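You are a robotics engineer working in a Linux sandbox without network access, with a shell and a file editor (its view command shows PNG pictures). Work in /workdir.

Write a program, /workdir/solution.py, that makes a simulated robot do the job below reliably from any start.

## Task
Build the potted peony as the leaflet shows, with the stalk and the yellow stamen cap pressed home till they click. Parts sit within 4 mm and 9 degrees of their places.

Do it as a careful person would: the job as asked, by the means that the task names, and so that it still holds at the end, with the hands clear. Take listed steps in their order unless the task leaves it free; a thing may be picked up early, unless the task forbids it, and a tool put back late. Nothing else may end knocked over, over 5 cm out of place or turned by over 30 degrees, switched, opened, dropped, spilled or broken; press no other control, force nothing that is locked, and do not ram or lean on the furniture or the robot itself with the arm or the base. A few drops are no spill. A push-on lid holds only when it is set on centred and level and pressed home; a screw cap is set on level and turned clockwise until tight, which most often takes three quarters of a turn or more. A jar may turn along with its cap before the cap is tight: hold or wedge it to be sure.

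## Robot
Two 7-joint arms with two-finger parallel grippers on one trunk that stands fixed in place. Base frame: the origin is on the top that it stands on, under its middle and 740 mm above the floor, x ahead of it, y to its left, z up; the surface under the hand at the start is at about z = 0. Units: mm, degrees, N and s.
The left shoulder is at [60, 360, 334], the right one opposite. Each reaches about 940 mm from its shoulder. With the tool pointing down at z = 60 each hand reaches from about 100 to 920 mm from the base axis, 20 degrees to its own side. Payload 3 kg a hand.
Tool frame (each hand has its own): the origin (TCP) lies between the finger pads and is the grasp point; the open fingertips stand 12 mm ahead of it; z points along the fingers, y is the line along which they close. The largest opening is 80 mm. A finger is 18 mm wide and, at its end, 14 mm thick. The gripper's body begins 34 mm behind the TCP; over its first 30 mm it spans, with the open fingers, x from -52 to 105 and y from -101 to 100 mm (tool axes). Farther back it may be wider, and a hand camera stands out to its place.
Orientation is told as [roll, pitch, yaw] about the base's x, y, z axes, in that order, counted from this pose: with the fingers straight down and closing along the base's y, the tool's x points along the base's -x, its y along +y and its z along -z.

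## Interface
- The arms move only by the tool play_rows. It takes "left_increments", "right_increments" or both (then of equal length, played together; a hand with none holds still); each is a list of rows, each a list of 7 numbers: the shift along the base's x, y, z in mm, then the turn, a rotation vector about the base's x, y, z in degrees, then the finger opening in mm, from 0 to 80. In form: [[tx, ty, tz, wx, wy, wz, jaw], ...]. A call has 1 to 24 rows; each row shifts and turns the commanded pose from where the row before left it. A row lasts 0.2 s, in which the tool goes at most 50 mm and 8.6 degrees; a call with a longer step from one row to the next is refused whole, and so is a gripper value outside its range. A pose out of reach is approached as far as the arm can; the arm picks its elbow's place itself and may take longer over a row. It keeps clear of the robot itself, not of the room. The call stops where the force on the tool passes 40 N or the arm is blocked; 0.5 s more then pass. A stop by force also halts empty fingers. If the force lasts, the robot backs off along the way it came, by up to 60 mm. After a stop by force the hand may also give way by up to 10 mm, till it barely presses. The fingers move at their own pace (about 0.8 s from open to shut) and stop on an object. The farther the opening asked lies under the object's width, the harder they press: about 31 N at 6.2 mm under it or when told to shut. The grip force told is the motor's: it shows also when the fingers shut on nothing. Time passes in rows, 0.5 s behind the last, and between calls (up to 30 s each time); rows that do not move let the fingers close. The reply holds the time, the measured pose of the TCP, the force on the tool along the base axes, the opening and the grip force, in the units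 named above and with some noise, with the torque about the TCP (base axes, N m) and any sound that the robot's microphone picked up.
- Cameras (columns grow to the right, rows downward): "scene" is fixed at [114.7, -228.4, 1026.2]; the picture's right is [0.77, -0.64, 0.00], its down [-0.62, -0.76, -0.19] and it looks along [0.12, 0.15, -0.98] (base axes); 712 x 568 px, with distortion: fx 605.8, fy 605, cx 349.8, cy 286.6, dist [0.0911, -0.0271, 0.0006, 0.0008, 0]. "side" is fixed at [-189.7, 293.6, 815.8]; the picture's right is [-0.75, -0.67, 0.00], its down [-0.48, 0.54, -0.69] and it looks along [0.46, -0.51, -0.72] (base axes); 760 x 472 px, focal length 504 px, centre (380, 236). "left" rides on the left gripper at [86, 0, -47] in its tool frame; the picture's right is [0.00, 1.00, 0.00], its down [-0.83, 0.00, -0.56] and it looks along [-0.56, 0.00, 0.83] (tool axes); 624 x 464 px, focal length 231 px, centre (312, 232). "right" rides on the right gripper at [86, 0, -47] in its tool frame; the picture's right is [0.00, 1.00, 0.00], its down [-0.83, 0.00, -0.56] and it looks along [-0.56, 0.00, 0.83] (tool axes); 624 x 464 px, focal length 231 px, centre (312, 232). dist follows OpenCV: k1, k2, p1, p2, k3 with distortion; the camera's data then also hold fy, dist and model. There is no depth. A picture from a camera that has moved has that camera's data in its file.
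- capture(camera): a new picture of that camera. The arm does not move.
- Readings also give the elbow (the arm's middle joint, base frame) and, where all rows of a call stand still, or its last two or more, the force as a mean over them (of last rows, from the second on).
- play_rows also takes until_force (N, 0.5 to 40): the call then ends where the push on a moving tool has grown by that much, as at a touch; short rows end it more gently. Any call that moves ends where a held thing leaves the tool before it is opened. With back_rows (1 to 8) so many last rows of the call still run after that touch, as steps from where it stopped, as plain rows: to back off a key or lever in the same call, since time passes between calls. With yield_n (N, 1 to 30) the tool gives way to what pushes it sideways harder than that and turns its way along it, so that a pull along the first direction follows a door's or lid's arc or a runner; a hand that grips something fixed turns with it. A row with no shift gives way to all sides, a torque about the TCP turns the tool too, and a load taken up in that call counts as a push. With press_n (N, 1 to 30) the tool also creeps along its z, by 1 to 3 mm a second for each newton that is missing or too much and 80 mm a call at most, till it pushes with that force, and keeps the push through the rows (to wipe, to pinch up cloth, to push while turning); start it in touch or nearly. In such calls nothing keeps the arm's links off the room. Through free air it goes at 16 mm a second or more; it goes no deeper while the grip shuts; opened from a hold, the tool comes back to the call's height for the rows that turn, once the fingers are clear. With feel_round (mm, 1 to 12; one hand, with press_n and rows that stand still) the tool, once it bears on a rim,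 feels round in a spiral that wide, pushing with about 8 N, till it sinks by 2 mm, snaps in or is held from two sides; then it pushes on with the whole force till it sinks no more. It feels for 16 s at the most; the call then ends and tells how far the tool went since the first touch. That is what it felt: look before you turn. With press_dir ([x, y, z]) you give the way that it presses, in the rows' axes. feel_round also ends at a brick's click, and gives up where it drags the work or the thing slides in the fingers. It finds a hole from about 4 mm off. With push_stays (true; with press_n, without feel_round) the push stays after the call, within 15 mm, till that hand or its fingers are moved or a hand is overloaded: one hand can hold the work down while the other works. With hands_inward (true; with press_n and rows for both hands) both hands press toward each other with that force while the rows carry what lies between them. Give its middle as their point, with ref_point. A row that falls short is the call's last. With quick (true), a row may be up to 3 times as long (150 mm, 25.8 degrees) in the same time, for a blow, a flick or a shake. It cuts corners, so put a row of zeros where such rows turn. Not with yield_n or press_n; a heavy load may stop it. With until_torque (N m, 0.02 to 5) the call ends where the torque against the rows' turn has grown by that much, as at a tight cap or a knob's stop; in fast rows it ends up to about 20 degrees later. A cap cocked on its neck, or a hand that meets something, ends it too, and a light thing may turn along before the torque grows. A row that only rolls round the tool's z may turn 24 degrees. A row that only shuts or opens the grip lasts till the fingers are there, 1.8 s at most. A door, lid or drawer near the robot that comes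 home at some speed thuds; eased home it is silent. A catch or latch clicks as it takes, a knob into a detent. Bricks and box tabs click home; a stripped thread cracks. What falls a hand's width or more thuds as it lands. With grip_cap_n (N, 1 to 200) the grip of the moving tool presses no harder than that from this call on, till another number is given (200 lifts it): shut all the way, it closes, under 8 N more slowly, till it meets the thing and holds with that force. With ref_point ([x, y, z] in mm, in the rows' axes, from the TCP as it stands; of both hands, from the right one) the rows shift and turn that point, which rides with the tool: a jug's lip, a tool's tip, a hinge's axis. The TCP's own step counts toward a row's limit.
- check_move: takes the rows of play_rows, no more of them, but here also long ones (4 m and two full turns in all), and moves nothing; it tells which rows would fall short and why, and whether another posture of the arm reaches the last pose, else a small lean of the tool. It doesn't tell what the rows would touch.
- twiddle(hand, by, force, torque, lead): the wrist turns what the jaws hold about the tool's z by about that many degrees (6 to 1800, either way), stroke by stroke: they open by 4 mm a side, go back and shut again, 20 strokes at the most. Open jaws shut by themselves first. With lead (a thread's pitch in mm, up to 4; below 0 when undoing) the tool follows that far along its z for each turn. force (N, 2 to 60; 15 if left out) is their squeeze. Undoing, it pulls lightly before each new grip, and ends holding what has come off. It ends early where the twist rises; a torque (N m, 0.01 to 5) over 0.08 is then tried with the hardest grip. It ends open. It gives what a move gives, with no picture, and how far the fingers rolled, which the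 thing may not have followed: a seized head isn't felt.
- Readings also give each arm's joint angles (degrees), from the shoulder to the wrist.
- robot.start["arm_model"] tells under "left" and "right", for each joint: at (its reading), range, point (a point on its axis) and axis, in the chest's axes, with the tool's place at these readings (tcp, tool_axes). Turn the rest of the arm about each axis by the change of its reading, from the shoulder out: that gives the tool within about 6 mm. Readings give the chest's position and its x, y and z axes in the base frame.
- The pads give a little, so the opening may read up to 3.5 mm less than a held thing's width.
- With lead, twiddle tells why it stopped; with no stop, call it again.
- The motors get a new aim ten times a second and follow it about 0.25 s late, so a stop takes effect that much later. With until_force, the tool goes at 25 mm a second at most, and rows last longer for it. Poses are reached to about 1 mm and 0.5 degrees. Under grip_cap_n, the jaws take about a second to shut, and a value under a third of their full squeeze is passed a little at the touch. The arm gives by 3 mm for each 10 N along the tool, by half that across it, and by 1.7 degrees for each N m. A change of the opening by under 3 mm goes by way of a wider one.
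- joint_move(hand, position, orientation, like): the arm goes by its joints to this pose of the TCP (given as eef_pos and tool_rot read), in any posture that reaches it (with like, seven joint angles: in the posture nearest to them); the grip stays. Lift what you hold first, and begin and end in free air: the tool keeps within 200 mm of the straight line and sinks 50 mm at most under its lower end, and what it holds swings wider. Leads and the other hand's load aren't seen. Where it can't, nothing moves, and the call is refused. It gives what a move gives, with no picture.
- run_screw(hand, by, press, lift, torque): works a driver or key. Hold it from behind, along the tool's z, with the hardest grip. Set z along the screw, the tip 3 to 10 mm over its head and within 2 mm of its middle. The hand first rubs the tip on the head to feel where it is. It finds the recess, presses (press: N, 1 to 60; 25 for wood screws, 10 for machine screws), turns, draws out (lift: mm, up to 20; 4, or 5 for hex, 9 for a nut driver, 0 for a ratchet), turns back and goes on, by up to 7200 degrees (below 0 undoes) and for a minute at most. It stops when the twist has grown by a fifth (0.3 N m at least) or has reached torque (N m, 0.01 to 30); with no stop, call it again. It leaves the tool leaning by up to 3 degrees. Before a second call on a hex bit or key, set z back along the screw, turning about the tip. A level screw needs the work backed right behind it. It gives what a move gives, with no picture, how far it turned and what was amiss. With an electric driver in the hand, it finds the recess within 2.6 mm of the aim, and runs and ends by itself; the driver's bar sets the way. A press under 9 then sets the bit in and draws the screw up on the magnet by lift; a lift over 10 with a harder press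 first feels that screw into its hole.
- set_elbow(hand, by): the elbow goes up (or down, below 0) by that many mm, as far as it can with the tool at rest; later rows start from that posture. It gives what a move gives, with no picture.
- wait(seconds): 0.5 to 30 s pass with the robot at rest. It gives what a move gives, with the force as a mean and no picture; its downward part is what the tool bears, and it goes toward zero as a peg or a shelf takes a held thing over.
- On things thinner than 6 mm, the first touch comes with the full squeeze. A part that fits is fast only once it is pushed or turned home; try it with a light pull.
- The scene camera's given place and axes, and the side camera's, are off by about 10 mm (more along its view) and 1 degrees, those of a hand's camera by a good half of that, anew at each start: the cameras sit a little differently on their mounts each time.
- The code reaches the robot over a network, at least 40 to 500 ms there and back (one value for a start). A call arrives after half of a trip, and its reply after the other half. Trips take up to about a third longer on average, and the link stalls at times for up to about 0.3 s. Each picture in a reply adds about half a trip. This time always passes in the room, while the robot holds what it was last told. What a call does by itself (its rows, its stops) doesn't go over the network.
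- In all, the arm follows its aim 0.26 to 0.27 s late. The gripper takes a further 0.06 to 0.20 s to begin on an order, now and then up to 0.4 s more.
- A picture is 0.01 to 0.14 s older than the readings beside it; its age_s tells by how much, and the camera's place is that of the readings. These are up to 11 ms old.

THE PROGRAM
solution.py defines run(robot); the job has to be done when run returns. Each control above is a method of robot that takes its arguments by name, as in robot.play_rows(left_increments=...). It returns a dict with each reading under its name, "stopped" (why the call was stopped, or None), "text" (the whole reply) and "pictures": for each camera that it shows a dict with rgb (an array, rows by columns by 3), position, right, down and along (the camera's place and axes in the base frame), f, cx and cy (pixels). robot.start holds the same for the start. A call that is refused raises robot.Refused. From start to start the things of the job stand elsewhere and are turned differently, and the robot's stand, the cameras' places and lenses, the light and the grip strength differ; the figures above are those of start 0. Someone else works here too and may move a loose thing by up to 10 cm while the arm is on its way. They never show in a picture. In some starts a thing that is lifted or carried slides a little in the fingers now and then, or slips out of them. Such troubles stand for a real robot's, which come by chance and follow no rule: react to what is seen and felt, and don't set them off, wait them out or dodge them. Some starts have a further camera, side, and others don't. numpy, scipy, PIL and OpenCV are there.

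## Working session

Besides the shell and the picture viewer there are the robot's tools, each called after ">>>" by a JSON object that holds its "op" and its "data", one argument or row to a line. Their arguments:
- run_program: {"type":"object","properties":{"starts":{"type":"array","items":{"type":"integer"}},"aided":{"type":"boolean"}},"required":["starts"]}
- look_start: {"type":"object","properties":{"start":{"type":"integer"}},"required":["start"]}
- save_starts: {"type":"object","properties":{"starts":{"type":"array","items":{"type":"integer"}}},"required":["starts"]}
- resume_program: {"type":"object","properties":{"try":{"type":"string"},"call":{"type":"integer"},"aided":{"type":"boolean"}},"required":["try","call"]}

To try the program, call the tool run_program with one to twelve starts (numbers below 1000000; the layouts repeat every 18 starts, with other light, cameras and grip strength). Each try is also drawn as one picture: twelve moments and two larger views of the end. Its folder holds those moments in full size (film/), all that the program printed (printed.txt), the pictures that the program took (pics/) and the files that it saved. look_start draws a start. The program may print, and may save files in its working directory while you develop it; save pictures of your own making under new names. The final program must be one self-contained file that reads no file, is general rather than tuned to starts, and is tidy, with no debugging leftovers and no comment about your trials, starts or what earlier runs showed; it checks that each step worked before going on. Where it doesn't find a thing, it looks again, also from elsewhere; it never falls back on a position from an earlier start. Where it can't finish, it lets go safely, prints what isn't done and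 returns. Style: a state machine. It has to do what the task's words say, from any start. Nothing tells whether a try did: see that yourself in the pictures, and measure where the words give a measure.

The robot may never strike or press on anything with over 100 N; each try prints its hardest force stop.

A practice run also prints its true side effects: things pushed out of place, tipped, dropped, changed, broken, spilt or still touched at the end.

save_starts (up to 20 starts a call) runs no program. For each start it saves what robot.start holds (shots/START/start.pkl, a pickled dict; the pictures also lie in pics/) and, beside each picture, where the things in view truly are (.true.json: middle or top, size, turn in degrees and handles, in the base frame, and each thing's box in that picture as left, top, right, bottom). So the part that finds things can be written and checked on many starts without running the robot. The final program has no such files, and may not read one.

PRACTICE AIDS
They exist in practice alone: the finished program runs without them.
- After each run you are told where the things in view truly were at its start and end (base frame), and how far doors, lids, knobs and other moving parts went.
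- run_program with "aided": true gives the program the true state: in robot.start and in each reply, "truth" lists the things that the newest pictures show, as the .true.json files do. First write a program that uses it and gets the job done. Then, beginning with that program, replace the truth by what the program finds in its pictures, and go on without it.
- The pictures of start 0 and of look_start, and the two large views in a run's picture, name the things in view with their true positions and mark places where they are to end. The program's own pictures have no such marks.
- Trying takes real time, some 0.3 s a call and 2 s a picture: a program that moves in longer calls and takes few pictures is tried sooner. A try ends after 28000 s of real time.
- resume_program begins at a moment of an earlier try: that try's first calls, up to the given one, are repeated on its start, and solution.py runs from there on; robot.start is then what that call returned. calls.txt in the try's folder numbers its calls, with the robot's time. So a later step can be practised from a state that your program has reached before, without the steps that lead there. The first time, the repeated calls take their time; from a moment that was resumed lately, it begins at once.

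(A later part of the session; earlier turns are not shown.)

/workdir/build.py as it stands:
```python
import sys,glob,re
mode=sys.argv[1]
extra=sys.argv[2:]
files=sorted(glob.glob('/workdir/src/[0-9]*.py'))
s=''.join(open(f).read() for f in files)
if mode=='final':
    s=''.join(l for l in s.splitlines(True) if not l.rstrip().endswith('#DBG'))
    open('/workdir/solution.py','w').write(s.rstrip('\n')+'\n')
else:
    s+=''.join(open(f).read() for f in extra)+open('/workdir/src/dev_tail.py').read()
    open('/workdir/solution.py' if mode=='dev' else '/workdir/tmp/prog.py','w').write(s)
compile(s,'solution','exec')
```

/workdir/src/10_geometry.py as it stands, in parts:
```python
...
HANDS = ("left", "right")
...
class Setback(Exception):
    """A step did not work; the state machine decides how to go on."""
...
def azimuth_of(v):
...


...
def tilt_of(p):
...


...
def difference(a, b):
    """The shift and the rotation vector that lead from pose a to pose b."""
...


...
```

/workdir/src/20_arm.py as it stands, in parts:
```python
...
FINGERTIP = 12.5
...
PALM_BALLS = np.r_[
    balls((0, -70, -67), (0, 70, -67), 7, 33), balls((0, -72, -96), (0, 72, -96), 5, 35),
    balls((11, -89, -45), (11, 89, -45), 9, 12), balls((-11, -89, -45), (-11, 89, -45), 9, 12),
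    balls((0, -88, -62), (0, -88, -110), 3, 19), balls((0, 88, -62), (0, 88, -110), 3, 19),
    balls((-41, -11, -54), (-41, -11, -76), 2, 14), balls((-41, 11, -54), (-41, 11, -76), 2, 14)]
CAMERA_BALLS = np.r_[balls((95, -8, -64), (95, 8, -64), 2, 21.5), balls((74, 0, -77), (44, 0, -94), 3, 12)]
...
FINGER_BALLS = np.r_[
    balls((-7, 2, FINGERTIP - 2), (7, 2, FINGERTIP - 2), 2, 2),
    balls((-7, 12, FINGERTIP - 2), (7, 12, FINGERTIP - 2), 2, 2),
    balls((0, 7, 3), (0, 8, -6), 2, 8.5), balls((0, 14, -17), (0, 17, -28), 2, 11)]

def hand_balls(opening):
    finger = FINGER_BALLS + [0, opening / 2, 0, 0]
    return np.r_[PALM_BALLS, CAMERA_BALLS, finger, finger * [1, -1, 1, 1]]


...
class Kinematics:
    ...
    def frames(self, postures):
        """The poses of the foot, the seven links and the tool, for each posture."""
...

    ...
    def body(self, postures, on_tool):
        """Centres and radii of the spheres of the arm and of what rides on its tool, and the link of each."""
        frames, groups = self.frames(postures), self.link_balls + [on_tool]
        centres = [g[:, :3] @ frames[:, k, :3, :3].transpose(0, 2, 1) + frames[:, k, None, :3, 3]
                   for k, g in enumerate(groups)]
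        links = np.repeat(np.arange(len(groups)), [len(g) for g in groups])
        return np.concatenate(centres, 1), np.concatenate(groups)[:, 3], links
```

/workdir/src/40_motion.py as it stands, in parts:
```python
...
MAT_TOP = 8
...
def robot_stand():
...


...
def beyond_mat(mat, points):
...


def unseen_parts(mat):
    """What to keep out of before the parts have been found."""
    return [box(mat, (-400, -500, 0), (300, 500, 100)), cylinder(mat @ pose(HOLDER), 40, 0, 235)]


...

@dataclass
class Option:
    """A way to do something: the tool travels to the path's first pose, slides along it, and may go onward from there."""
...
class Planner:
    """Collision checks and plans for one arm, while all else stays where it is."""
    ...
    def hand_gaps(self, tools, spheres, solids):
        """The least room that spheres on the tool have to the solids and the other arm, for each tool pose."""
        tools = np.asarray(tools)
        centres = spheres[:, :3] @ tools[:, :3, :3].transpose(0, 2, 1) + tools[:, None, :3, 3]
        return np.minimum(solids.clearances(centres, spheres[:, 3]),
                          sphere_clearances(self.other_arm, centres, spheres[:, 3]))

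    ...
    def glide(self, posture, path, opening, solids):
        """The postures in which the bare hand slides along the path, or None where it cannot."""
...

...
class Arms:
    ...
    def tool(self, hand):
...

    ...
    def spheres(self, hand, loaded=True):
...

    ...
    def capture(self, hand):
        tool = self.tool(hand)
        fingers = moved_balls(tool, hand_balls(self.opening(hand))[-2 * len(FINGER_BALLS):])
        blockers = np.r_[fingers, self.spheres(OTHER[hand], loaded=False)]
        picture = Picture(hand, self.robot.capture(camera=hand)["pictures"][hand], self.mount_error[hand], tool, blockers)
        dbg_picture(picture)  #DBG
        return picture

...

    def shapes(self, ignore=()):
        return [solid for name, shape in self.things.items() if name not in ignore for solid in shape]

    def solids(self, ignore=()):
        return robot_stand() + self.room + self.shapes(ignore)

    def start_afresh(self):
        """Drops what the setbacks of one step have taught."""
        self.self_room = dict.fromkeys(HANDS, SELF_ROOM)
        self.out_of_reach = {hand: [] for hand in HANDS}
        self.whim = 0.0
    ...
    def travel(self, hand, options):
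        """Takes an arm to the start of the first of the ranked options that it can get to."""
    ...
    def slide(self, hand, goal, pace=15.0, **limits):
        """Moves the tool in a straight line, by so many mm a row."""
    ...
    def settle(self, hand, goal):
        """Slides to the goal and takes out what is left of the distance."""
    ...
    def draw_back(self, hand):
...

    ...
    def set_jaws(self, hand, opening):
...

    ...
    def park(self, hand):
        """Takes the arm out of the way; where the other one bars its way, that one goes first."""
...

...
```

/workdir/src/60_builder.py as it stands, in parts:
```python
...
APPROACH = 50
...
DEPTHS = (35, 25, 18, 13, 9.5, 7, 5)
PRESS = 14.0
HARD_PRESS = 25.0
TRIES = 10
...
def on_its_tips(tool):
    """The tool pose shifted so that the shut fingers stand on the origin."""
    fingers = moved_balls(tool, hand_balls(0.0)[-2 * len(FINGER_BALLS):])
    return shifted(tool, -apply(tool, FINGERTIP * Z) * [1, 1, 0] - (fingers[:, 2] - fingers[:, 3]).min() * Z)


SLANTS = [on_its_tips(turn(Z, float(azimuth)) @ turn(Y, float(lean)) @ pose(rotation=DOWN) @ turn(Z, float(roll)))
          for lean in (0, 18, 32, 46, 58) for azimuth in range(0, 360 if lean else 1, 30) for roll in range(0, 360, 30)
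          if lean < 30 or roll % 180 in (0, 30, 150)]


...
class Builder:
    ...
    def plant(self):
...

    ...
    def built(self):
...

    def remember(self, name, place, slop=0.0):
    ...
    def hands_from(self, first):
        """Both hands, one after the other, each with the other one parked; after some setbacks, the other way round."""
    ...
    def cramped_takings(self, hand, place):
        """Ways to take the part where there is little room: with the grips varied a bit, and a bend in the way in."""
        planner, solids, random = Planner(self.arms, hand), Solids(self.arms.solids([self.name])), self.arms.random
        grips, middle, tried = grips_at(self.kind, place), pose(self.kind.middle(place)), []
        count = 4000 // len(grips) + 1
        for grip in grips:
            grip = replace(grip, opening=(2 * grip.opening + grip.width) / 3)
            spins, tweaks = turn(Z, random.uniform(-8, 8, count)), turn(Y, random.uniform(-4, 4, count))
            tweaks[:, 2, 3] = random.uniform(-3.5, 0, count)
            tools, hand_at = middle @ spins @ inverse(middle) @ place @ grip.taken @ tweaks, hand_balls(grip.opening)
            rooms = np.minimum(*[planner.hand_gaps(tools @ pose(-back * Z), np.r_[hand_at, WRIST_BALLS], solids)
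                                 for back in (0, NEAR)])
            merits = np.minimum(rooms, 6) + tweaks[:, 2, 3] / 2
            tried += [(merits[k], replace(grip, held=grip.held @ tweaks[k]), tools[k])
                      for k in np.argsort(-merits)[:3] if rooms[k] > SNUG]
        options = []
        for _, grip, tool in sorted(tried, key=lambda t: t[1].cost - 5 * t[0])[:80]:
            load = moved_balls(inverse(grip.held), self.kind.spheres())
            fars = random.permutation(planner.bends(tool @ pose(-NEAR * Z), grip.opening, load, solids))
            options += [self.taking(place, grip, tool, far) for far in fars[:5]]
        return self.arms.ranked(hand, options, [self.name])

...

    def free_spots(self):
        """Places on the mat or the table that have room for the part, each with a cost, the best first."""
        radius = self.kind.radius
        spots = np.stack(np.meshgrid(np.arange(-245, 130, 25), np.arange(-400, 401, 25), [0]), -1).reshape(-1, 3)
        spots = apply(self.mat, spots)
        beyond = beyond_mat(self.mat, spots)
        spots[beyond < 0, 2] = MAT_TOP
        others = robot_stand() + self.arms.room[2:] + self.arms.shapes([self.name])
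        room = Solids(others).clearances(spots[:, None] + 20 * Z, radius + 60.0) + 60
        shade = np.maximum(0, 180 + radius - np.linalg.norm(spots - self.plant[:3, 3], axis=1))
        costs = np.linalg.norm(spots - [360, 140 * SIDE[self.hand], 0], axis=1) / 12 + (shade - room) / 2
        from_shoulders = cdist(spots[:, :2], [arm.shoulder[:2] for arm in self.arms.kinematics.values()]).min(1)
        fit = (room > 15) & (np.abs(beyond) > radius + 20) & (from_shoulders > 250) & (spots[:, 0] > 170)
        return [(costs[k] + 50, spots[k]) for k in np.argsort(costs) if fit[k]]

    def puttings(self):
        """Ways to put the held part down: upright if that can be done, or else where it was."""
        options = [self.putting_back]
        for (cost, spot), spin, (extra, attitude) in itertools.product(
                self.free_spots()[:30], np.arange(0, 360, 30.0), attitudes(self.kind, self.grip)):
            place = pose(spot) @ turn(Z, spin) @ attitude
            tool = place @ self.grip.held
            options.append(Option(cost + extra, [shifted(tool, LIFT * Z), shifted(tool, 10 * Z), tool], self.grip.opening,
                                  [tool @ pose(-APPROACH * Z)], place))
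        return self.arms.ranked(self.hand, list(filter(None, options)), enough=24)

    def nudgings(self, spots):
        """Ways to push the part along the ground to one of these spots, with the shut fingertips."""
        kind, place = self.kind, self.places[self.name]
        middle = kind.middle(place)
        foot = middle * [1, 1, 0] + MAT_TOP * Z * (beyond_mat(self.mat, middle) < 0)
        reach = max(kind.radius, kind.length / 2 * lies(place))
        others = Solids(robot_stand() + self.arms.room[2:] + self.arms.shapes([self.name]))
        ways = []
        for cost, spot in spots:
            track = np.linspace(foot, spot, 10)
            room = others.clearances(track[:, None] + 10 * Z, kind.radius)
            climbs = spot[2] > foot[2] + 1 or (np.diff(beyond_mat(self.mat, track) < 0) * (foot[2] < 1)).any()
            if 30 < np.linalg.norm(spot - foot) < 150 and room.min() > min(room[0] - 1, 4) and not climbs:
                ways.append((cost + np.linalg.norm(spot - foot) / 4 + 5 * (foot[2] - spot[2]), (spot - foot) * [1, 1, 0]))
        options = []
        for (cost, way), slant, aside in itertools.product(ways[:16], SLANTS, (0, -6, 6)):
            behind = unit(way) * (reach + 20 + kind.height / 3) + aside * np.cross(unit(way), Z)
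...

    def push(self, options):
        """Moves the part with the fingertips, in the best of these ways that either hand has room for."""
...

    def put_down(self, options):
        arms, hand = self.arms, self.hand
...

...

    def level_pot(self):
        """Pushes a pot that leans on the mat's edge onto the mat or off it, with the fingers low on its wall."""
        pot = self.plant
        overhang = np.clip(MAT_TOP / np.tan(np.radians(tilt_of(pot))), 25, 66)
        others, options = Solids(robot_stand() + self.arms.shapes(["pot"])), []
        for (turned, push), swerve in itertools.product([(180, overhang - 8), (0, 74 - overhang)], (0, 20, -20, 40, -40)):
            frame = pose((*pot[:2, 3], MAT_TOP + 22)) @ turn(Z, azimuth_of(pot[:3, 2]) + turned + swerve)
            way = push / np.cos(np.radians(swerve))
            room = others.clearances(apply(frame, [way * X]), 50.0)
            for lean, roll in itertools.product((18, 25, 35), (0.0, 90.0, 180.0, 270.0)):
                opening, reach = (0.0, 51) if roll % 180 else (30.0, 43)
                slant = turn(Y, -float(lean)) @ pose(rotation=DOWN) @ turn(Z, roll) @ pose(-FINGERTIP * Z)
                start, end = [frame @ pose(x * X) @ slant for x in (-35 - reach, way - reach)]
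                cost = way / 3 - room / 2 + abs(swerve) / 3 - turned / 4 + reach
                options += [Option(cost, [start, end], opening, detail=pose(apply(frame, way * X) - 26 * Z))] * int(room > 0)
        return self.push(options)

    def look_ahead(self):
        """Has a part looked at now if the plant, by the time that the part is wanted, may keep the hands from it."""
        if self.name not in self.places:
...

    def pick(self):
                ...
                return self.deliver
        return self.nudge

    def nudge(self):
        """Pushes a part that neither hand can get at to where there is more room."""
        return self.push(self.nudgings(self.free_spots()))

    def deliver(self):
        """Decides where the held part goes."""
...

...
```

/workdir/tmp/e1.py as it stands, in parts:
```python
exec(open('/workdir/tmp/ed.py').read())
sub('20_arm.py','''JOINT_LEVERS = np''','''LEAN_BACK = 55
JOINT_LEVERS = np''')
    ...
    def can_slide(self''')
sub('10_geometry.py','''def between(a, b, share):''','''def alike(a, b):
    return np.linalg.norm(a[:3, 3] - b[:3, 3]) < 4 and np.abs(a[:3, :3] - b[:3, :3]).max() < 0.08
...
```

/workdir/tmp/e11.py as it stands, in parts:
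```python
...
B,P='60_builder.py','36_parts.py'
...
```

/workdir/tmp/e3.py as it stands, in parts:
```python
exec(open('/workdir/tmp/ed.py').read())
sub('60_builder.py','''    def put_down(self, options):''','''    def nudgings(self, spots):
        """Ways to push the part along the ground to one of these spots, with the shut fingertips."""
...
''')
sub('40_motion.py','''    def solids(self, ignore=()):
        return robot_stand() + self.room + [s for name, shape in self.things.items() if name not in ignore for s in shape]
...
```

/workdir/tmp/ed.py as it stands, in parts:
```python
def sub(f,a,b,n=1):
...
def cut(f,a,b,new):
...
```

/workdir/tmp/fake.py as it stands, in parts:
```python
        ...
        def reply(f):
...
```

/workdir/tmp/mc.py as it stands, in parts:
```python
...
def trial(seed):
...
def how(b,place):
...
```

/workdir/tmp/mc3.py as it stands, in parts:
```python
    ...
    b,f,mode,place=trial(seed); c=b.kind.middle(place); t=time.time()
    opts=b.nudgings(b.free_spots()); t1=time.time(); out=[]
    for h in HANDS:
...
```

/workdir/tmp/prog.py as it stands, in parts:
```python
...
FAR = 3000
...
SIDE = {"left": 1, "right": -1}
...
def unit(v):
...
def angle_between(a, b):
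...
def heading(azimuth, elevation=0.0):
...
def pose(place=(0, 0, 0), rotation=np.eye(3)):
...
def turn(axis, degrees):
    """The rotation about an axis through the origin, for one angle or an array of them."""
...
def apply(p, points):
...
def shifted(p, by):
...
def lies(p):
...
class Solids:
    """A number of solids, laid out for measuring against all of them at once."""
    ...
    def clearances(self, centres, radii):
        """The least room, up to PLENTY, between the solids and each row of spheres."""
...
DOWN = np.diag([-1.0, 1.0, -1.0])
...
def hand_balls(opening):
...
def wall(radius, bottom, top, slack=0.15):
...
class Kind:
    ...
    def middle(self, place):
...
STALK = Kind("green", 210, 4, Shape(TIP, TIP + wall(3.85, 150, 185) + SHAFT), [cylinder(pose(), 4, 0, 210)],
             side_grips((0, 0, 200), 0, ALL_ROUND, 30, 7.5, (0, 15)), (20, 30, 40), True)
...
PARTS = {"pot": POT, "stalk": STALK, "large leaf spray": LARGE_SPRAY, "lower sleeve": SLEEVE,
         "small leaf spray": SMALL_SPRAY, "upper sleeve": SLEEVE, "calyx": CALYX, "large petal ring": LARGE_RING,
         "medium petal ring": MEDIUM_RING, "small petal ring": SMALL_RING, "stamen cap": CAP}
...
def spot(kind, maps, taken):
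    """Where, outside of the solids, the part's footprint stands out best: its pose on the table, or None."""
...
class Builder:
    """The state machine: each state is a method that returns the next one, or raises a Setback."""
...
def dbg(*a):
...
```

```bash
cd /workdir; cat > tmp/e4.py <<'E'
exec(open('/workdir/tmp/ed.py').read())
cut('60_builder.py','''    def free_spots(self):''','''    def puttings(self):''','''    def rate_spots(self, spots):
        """For the part standing at each spot: the room that it has, a cost, and whether the spot is a good one."""
        radius = self.kind.radius
        others = Solids(robot_stand() + self.arms.room[2:] + self.arms.shapes([self.name]))
        room = others.clearances(spots[:, None] + 20 * Z, radius + 60.0) + 60
        shade = np.maximum(0, 180 + radius - np.linalg.norm(spots - self.plant[:3, 3], axis=1))
        costs = 50 + np.linalg.norm(spots - [360, 140 * SIDE[self.hand], 0], axis=1) / 12 + (shade - room) / 2
        from_shoulders = cdist(spots[:, :2], [arm.shoulder[:2] for arm in self.arms.kinematics.values()]).min(1)
        off_the_edge = np.abs(beyond_mat(self.mat, spots)) > radius + 20
        return room, costs, (room > 15) & off_the_edge & (from_shoulders > 250) & (spots[:, 0] > 170)

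    def free_spots(self):
        """Places on the mat or the table that have room for the part, each with a cost, the best first."""
        grid = np.stack(np.meshgrid(np.arange(-245, 130, 25), np.arange(-400, 401, 25), [0]), -1).reshape(-1, 3)
        spots = on_the_ground(self.mat, apply(self.mat, grid))
        _, costs, good = self.rate_spots(spots)
        return [(costs[k], spots[k]) for k in np.argsort(costs) if good[k]]

''')
cut('60_builder.py','''    def nudgings(self, spots):''','''    def push(self, options):''','''    def free_tracks(self):
        """Straight ways, each with a cost, along which the part can slide to a better spot."""
        foot = on_the_ground(self.mat, self.kind.middle(self.places[self.name]))
        for direction in heading(np.arange(0, 360, 15)):
            lengths = np.arange(0, 140, 10)
            track = on_the_ground(self.mat, foot + np.outer(lengths, direction))
            room, costs, good = self.rate_spots(track)
            ahead = on_the_ground(self.mat, track + 0.7 * self.kind.radius * direction)
            free = np.cumprod((room > min(room[0] - 1, 4)) & (ahead[:, 2] == foot[2])) * (lengths >= 30)
            costs = np.where(free, costs + lengths / 8 + 20 * ~good, FAR)
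            if costs.min() < FAR:
                yield costs.min(), foot, track[costs.argmin()] - foot

    def nudgings(self):
        """Ways to push the part along one of those tracks with the shut fingertips."""
        kind, fingers, options = self.kind, hand_balls(0.0), []
        solids, lead = Solids(self.arms.solids([self.name])), 10 + kind.height / 3
        for (cost, foot, way), aside in itertools.product(self.free_tracks(), (0, -6, 6)):
            starts = SLANTS[SLANTS[:, :3, 2] @ unit(way) > -0.35]
            starts[:, :3, 3] += (foot - unit(way) * (max(kind.radius, kind.length / 2) + 10 + lead)
                                 + aside * np.cross(unit(way), Z) + (12 if kind.radius > 27 else 2.5) * Z)
            way = way + lead * unit(way)
            for share in 0.25, 0, 0.5, 1:
                centres = fingers[:, :3] @ starts[:, :3, :3].transpose(0, 2, 1) + starts[:, None, :3, 3] + share * way
                starts = starts[solids.clearances(centres, fingers[:, 3]) > 1]
            for start in starts:
                end = shifted(start, way)
                options.append(Option(cost + abs(aside) + angle_between(start[:3, 2], -Z) / 3,
                                      [start @ pose(-APPROACH * Z), start, end], 0.0, [end @ pose(-APPROACH * Z)],
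                                      shifted(self.places[self.name], way - lead * unit(way))))
        return options

''')
sub('60_builder.py','''self.nudgings(self.free_spots())''','''self.nudgings()''')
sub('60_builder.py','''SLANTS = [on_its_tips(turn(Z, float(azimuth)) @ turn(Y, float(lean)) @ pose(rotation=DOWN) @ turn(Z, float(roll)))
          for lean in (0, 18, 32, 46, 58) for azimuth in range(0, 360 if lean else 1, 30) for roll in range(0, 360, 30)
          if lean < 30 or roll % 180 in (0, 30, 150)]
''','''SLANTS = np.array([on_its_tips(turn(Z, azimuth) @ turn(Y, float(lean)) @ pose(rotation=DOWN) @ turn(Z, roll))
                   for lean in (0, 18, 32, 46, 58) for azimuth in np.arange(0, 360 if lean else 1, 22.5)
                   for roll in np.arange(0, 360, 22.5)])
''')
sub('40_motion.py','''def unseen_parts(mat):''','''def on_the_ground(mat, points):
    return points * [1, 1, 0] + np.multiply.outer(beyond_mat(mat, points) < 0, MAT_TOP * Z)


def unseen_parts(mat):''')
E
python3 tmp/e4.py; python3 build.py lib; sed -i 's/b.nudgings(b.free_spots())/b.nudgings()/' tmp/mc3.py
(OMP_NUM_THREADS=1 timeout 560 python3 tmp/mc3.py 0 > tmp/mc3a.txt 2>&1 &); OMP_NUM_THREADS=1 timeout 560 python3 tmp/mc3.py 1 > tmp/mc3b.txt 2>&1; sleep 15; cat tmp/mc3[ab].txt | cut -c1-200
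```

```text
5 upper sleeve up plant 52 0 6.4 0 0 0
24 lower sleeve lying plant 85 0 8.4 0 0 0
148 calyx up plant 113 1 5.5 0 0 0
256 stamen cap lying plant 68 3 6.1 0 1 [15. 26.  0.] lean 32 route True t 0 None 3
296 upper sleeve lying plant 91 3 7.5 2 [30.  0.  0.] lean 18 route True t 0 None 3
403 lower sleeve up plant 150 0 3.2 0 0 0
496 stamen cap lying plant 72 18 4.5 7 [30.  0.  0.] lean 32 route True t 0 takings 1
512 upper sleeve lying plant 63 0 7.4 0 0 0
517 stamen cap up plant 332 0 4.0 0 0 0
566 lower sleeve lying plant 116 0 3.0 0 0 0
616 upper sleeve lying plant 78 1 8.6 1 [29. -8.  0.] lean 46 route True t 0 None 5
705 stamen cap up plant 393 0 3.0 0 0 0
734 small petal ring up plant 80 9 4.9 0 0 0
12 lower sleeve lying plant 59 0 3.4 0 0 0
120 stamen cap lying plant 58 3 5.4 0 0 0
150 calyx up plant 85 17 2.5 4 [ 21. -21.   0.] lean 32 route True t 1 None 4
294 stamen cap lying plant 55 0 5.1 0 0 0
318 stamen cap lying plant 70 25 6.1 6 [   0. -130.    0.] lean 32 route True t 1 takings 2
442 stamen cap up plant 51 0 5.8 0 0 0
506 stamen cap lying plant 135 267 4.4 10 [-21.  21.   0.] lean 32 route True t 1 None 4
514 stamen cap lying plant 56 0 5.6 0 0 0
542 lower sleeve lying plant 119 0 4.0 0 0 0
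602 upper sleeve lying plant 71 0 7.9 0 0 0
648 lower sleeve lying plant 108 20 4.8 10 [-15. -26.   0.] lean 32 route True t 1 None 4
728 upper sleeve lying plant 64 0 6.7 0 0 0
744 stamen cap lying plant 81 5 7.4 2 [15. 26.  0.] lean 32 route True t 0 None 3
```

```bash
cd /workdir; cat > tmp/e5.py <<'E'
exec(open('/workdir/tmp/ed.py').read())
cut('60_builder.py','''        count = 4000 // len(grips) + 1''','''            tweaks[:, 2, 3]''','''        twists = (0, -20, 20, -40, 40) if lies(place) and self.kind is not STALK else (0,)
        count = 4000 // len(grips) // len(twists) + 8
        for grip, twist in itertools.product(grips, twists):
            opening = (2 * grip.opening + grip.width + abs(twist)) / 3
            grip = replace(grip, cost=grip.cost + abs(twist), opening=opening)
            spins, tweaks = turn(Z, twist + random.uniform(-8, 8, count)), turn(Y, random.uniform(-4, 4, count))
''')
E
python3 tmp/e5.py; python3 build.py lib; cat > tmp/mc4.py <<'E'
import sys; sys.path.insert(0,'/workdir/tmp')
from mc import *
seeds=[int(l.split()[0]) for f in ('tmp/mc1.txt','tmp/mc2.txt') for l in open(f) if l.strip().endswith('None')]
for seed in seeds[int(sys.argv[1])::2]:
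    b,f,mode,place=trial(seed); c=b.kind.middle(place); t=time.time()
    print(seed,b.name,'lying' if lies(place) else 'up','plant %.0f'%np.linalg.norm((c-b.plant[:3,3])[:2]),how(b,place),'%.0f'%(time.time()-t),flush=True)
E
(OMP_NUM_THREADS=1 timeout 560 python3 tmp/mc4.py 0 > tmp/mc4a.txt 2>&1 &); OMP_NUM_THREADS=1 timeout 560 python3 tmp/mc4.py 1 > tmp/mc4b.txt 2>&1; sleep 15; cat tmp/mc4[ab].txt | cut -c1-200
```

```text
5 upper sleeve up plant 52 None 8
24 lower sleeve lying plant 85 cramped_takings 5
148 calyx up plant 113 None 6
256 stamen cap lying plant 68 None 8
296 upper sleeve lying plant 91 None 10
403 lower sleeve up plant 150 None 6
496 stamen cap lying plant 72 cramped_takings 6
512 upper sleeve lying plant 63 None 11
517 stamen cap up plant 332 None 5
566 lower sleeve lying plant 116 None 9
616 upper sleeve lying plant 78 None 11
705 stamen cap up plant 393 None 5
734 small petal ring up plant 80 None 19
12 lower sleeve lying plant 59 None 9
120 stamen cap lying plant 58 None 8
150 calyx up plant 85 cramped_takings 9
294 stamen cap lying plant 55 None 8
318 stamen cap lying plant 70 cramped_takings 11
442 stamen cap up plant 51 None 8
506 stamen cap lying plant 135 cramped_takings 6
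514 stamen cap lying plant 56 None 8
542 lower sleeve lying plant 119 None 9
602 upper sleeve lying plant 71 None 10
648 lower sleeve lying plant 108 cramped_takings 6
728 upper sleeve lying plant 64 None 10
744 stamen cap lying plant 81 cramped_takings 6
```

```bash
cd /workdir; cat > tmp/e6.py <<'E'
exec(open('/workdir/tmp/ed.py').read())
cut('60_builder.py','''    def rate_spots(self, spots):''','''    def puttings(self):''','''    def free_spots(self):
        """Places on the mat or the table that have room for the part, each with a cost, the best first."""
        radius = self.kind.radius
        grid = np.stack(np.meshgrid(np.arange(-245, 130, 25), np.arange(-400, 401, 25), [0]), -1).reshape(-1, 3)
        spots = on_the_ground(self.mat, apply(self.mat, grid))
        room = self.arms.standing_round([self.name]).clearances(spots[:, None] + 20 * Z, radius + 60.0) + 60
        shade = np.maximum(0, 180 + radius - np.linalg.norm(spots - self.plant[:3, 3], axis=1))
        costs = np.linalg.norm(spots - [360, 140 * SIDE[self.hand], 0], axis=1) / 12 + (shade - room) / 2
        from_shoulders = cdist(spots[:, :2], [arm.shoulder[:2] for arm in self.arms.kinematics.values()]).min(1)
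        off_the_edge = np.abs(beyond_mat(self.mat, spots)) > radius + 20
        fit = (room > 15) & off_the_edge & (from_shoulders > 250) & (spots[:, 0] > 170)
        return [(costs[k] + 50, spots[k]) for k in np.argsort(costs) if fit[k]]

''')
cut('60_builder.py','''    def free_tracks(self):''','''    def put_down(self, options):''','''    def moves_with(self, name):
        return self.built if name in self.built else [name]

    def free_tracks(self, name):
        """Shifts, each with a cost, that take this thing away from the part in work over free and level ground."""
        kind, part = PARTS[name], self.kind.middle(self.places[self.name])
        foot, lengths = on_the_ground(self.mat, kind.middle(self.places[name])), np.arange(0, 81, 5)
        others = self.arms.standing_round(self.moves_with(name))
        for direction in heading(np.arange(0, 360, 15)):
            track = foot + np.outer(lengths, direction)
            room = others.clearances(track[:, None] + 20 * Z, kind.radius + 5.0)
            from_edge = np.abs(beyond_mat(self.mat, track))
            free = np.cumprod((room >= min(room[0] - 0.5, 12)) & (from_edge >= min(from_edge[0], kind.radius) - 0.5))
            gains = free * (np.linalg.norm(track - part, axis=1) - np.linalg.norm(foot - part))
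            best = np.argmax(np.minimum(gains, 50))
            if gains[best] > 12:
                yield lengths[best] / 4 - min(gains[best], 50), track[best] - foot

    def pushings(self, name):
        """Ways to push this thing along one of its free tracks with the shut fingertips."""
        kind, fingers, options = PARTS[name], hand_balls(0.0), []
        middle = on_the_ground(self.mat, kind.middle(self.places[name])) + min(kind.height / 2 - 4, 22) * Z
        thing, everything = Solids(self.arms.things[name]), Solids(self.arms.solids())
        for cost, way in self.free_tracks(name):
            tools = SLANTS[SLANTS[:, :3, 2] @ unit(way) > 0]
            tools[:, :3, 3] += middle - (kind.radius + 40) * unit(way)
            gaps = thing.clearances(riding(tools, fingers[-2 * len(FINGER_BALLS):]), fingers[-2 * len(FINGER_BALLS):, 3])
            tools[:, :3, 3] += np.outer(gaps - PUSH_GAP, unit(way))
            for start in tools[everything.clearances(riding(tools, fingers), fingers[:, 3]) > PUSH_GAP - 1]:
                path = [start @ pose(-APPROACH * Z), start, shifted(start, way + PUSH_GAP * unit(way))]
                options.append(Option(cost + angle_between(start[:3, 2], unit(way) - 1.5 * Z) / 3, path, 0.0, detail=way))
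        return options

    def push(self, name, options):
        """Pushes this thing in the best of these ways that either hand has room for; tells whether there was one."""
        arms, moving = self.arms, self.moves_with(name)
        for self.hand in self.hands_from(self.hand):
            planner = Planner(arms, self.hand)
            ranked = [option for option in arms.ranked(self.hand, options, moving, 24)
                      if planner.glide(option.posture, option.path[:2], option.opening, planner.solids) is not None]
            if ranked:
                arms.set_jaws(self.hand, max(option.opening for option in ranked))
                option = arms.travel(self.hand, ranked)
                arms.set_jaws(self.hand, option.opening)
                far, near, end = option.path
                arms.way_out[self.hand] = [far]
                arms.settle(self.hand, near)
                arms.way_out[self.hand] = [near, far]
                arms.slide(self.hand, end, 4, until_force=PRESS)
                dbg("  pushed", name, option.detail, difference(end, arms.tool(self.hand))[0], arms.reply[self.hand + "_force"])  #DBG
                way = option.detail + difference(end, arms.tool(self.hand))[0] * [1, 1, 0]
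                for other in moving:
                    self.remember(other, shifted(self.places[other], way), 0 if other in self.built else 10)
                arms.draw_back(self.hand)
                self.setbacks += 1
                return True
        return False

''')
cut('60_builder.py','''    def level_pot(self):''','''    def look_ahead(self):''','''    def level_pot(self):
        """Pushes a pot that leans on the mat's edge onto the mat or off it, with the fingers low on its wall."""
        pot, others, options = self.plant, self.arms.standing_round(["pot"]), []
        overhang = np.clip(MAT_TOP / np.tan(np.radians(tilt_of(pot))), 25, 66)
        for (turned, push), swerve in itertools.product([(180, overhang - 8), (0, 74 - overhang)], (0, 20, -20, 40, -40)):
            frame = pose((*pot[:2, 3], MAT_TOP + 22)) @ turn(Z, azimuth_of(pot[:3, 2]) + turned + swerve)
            way = push / np.cos(np.radians(swerve))
            room = others.clearances(apply(frame, [way * X]), 50.0)
            for lean, roll in itertools.product((18, 25, 35), (0.0, 90.0, 180.0, 270.0)):
                opening, reach = (0.0, 51) if roll % 180 else (30.0, 43)
                slant = turn(Y, -float(lean)) @ pose(rotation=DOWN) @ turn(Z, roll) @ pose(-FINGERTIP * Z)
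                path = [frame @ pose((x - reach) * X) @ slant for x in (-35, -28, way)]
                cost = way / 3 - room / 2 + abs(swerve) / 3 - turned / 4 + reach
                options += [Option(cost, path, opening, detail=way * frame[:3, 0])] * int(room > 0)
        if not self.push("pot", options):
            raise Setback("there is no room to push it level")
        return self.find

''')
cut('60_builder.py','''        return self.nudge
''','''    def deliver(self):''','''        return self.make_room

    def make_room(self):
        """Pushes a neighbour, or the plant, away from a part that neither hand can get at."""
        part = self.kind.middle(self.places[self.name])
        gaps = {name: np.linalg.norm((PARTS[name].middle(place) - part)[:2]) - PARTS[name].radius - 50 * (name == "pot")
                for name, place in self.places.items() if name not in (self.name, "stalk", *self.built[1:])}
        for name in sorted(gaps, key=gaps.get):
            if gaps[name] < 70 and self.setbacks < TRIES and self.push(name, self.pushings(name)):
                return self.find
        raise Setback("neither hand can get at it")

''')
sub('60_builder.py','''PRESS = 14.0''','''PUSH_GAP = 4
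PRESS = 14.0''')
sub('60_builder.py','''for lean in (0, 18, 32, 46, 58) for azimuth in np.arange(0, 360 if lean else 1, 22.5)
                   for roll in np.arange(0, 360, 22.5)])''','''for lean in (15, 25, 33, 45, 58) for azimuth in np.arange(0, 360, 22.5)
                   for roll in np.arange(0, 360, 45.0)])''')
sub('40_motion.py','''    def shapes(self, ignore=()):
        return [solid for name, shape in self.things.items() if name not in ignore for solid in shape]

    def solids(self, ignore=()):
        return robot_stand() + self.room + self.shapes(ignore)
''','''    def solids(self, ignore=()):
        return self.room + robot_stand() + [s for name, shape in self.things.items() if name not in ignore for s in shape]

    def standing_round(self, ignore):
        """All solids but the first two, which are the table and the mat."""
        return Solids(self.solids(ignore)[2:])
''')
sub('40_motion.py','''        tools = np.asarray(tools)
        centres = spheres[:, :3] @ tools[:, :3, :3].transpose(0, 2, 1) + tools[:, None, :3, 3]
''','''        centres = riding(np.asarray(tools), spheres)
''')
sub('10_geometry.py','''@dataclass
class Solid:''','''def riding(poses, spheres):
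    """The centres of the spheres, in a row for each of the poses that they ride on."""
    return spheres[:, :3] @ poses[:, :3, :3].transpose(0, 2, 1) + poses[:, None, :3, 3]


@dataclass
class Solid:''')
sub('20_arm.py','''        centres = [g[:, :3] @ frames[:, k, :3, :3].transpose(0, 2, 1) + frames[:, k, None, :3, 3]
                   for k, g in enumerate(groups)]
''','''        centres = [riding(frames[:, k], group) for k, group in enumerate(groups)]
''')
sub('20_arm.py','''def hand_balls(opening):
    finger = FINGER_BALLS + [0, opening / 2, 0, 0]
    return np.r_[PALM_BALLS, CAMERA_BALLS, finger, finger * [1, -1, 1, 1]]
''','''def finger_balls(opening):
    finger = FINGER_BALLS + [0, opening / 2, 0, 0]
    return np.r_[finger, finger * [1, -1, 1, 1]]


def hand_balls(opening):
    return np.r_[PALM_BALLS, CAMERA_BALLS, finger_balls(opening)]
''')
sub('40_motion.py','''hand_balls(self.opening(hand))[-2 * len(FINGER_BALLS):]''','''finger_balls(self.opening(hand))''')
sub('60_builder.py','''hand_balls(0.0)[-2 * len(FINGER_BALLS):]''','''finger_balls(0.0)''')
sub('60_builder.py','''        kind, fingers, options = PARTS[name], hand_balls(0.0), []''','''        kind, fingers, hand, options = PARTS[name], finger_balls(0.0), hand_balls(0.0), []''')
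sub('60_builder.py','''riding(tools, fingers[-2 * len(FINGER_BALLS):]), fingers[-2 * len(FINGER_BALLS):, 3])''','''riding(tools, fingers), fingers[:, 3])''')
sub('60_builder.py','''everything.clearances(riding(tools, fingers), fingers[:, 3])''','''everything.clearances(riding(tools, hand), hand[:, 3])''')
E
python3 tmp/e6.py; python3 build.py lib; cat > tmp/mc3.py <<'E'
import sys; sys.path.insert(0,'/workdir/tmp')
from mc import *
P['dbg']=lambda *a: print('     ',*[np.round(x) if isinstance(x,np.ndarray) else x for x in a[:3]]) if 'pushed' in a[0] else None
seeds=[int(l.split()[0]) for f in ('tmp/mc4a.txt','tmp/mc4b.txt') for l in open(f) if ' None ' in l]
for seed in seeds[int(sys.argv[1])::2]:
    b,f,mode,place=trial(seed); c=b.kind.middle(place); t=time.time(); res=None
    print(seed,b.name,'lying' if lies(place) else 'up','plant %.0f'%np.linalg.norm((c-b.plant[:3,3])[:2]))
    try:
      for k in range(3):
        b.make_room(); t1=time.time()-t
        for h in HANDS: b.arms.park(h)
        res=how(b,place)
        if res: break
    except Setback as e: res=e
    print('   =>',res,'%.0f'%(time.time()-t),flush=True)
E
(OMP_NUM_THREADS=1 timeout 560 python3 tmp/mc3.py 0 > tmp/mc3a.txt 2>&1 &); OMP_NUM_THREADS=1 timeout 560 python3 tmp/mc3.py 1 > tmp/mc3b.txt 2>&1; sleep 15; cat tmp/mc3[ab].txt | cut -c1-200
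```

```text
5 upper sleeve up plant 52
        pushed pot [-16. -58.   0.]
   => takings 2
256 stamen cap lying plant 68
        pushed pot [-42.  42.   0.]
   => takings 2
403 lower sleeve up plant 150
        pushed pot [-63.  17.   0.]
        pushed stamen cap [  0. -55.   0.]
   => neither hand can get at it 12
517 stamen cap up plant 332
   => neither hand can get at it 0
616 upper sleeve lying plant 78
        pushed pot [18. 18.  0.]
   => cramped_takings 6
734 small petal ring up plant 80
        pushed pot [19. 72.  0.]
   => takings 5
120 stamen cap lying plant 58
        pushed pot [ 0. 80.  0.]
   => takings 2
442 stamen cap up plant 51
        pushed pot [-52.  30.   0.]
   => takings 3
542 lower sleeve lying plant 119
        pushed large petal ring [21. 21.  0.]
   => cramped_takings 5
728 upper sleeve lying plant 64
        pushed pot [17. 63.  0.]
   => takings 1
148 calyx up plant 113
        pushed pot [48. 27.  0.]
   => takings 4
296 upper sleeve lying plant 91
        pushed pot [25. 43.  0.]
   => takings 2
512 upper sleeve lying plant 63
        pushed pot [ 14. -53.   0.]
   => takings 2
566 lower sleeve lying plant 116
        pushed small leaf spray [52. 30.  0.]
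   => takings 15
705 stamen cap up plant 393
   => neither hand can get at it 0
12 lower sleeve lying plant 59
        pushed pot [-52. -30.   0.]
   => takings 2
294 stamen cap lying plant 55
        pushed pot [-14.  53.   0.]
   => takings 2
514 stamen cap lying plant 56
        pushed pot [-28. -48.   0.]
   => takings 2
602 upper sleeve lying plant 71
        pushed pot [-14.  53.   0.]
   => takings 3
```

```bash
cd /workdir; cat > src/dev_push.py <<'E'


class Mischief(Builder):
    done = ()
    def pick(self):
        name = self.name
        if self.early or name in self.done or name not in ("lower sleeve", "upper sleeve", "calyx", "stamen cap", "small petal ring"):
            return Builder.pick(self)
        self.done += (name,)
        kind = self.kind
        foot = on_the_ground(self.mat, kind.middle(self.places[name]))
        pot = on_the_ground(self.mat, self.plant[:3, 3])
        to = pot - foot
        if abs(to[2]) > 1: return Builder.pick(self)
        way = to - unit(to) * (50 + kind.radius)
        others = self.arms.standing_round([name] + self.built)
        track = foot + np.linspace(0, 1, 20)[:, None] * way
        if others.clearances(track[:, None] + 20 * Z, kind.radius + 0.0).min() < 3 or np.linalg.norm(way) > 260:
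            return Builder.pick(self)
        for short in (0, 12, 25, 40):
            self.free_tracks = lambda n: [(0, way - short * unit(way))]
            options = self.pushings(name)
            del self.free_tracks
            dbg("MISCHIEF", name, way, short, len(options))
            if self.push(name, options):
                self.setbacks = 0
                return self.find
        return Builder.pick(self)


def run(robot):
    Mischief(robot).run()
E
python3 build.py dev src/dev_push.py
```

```text
(no output)
```

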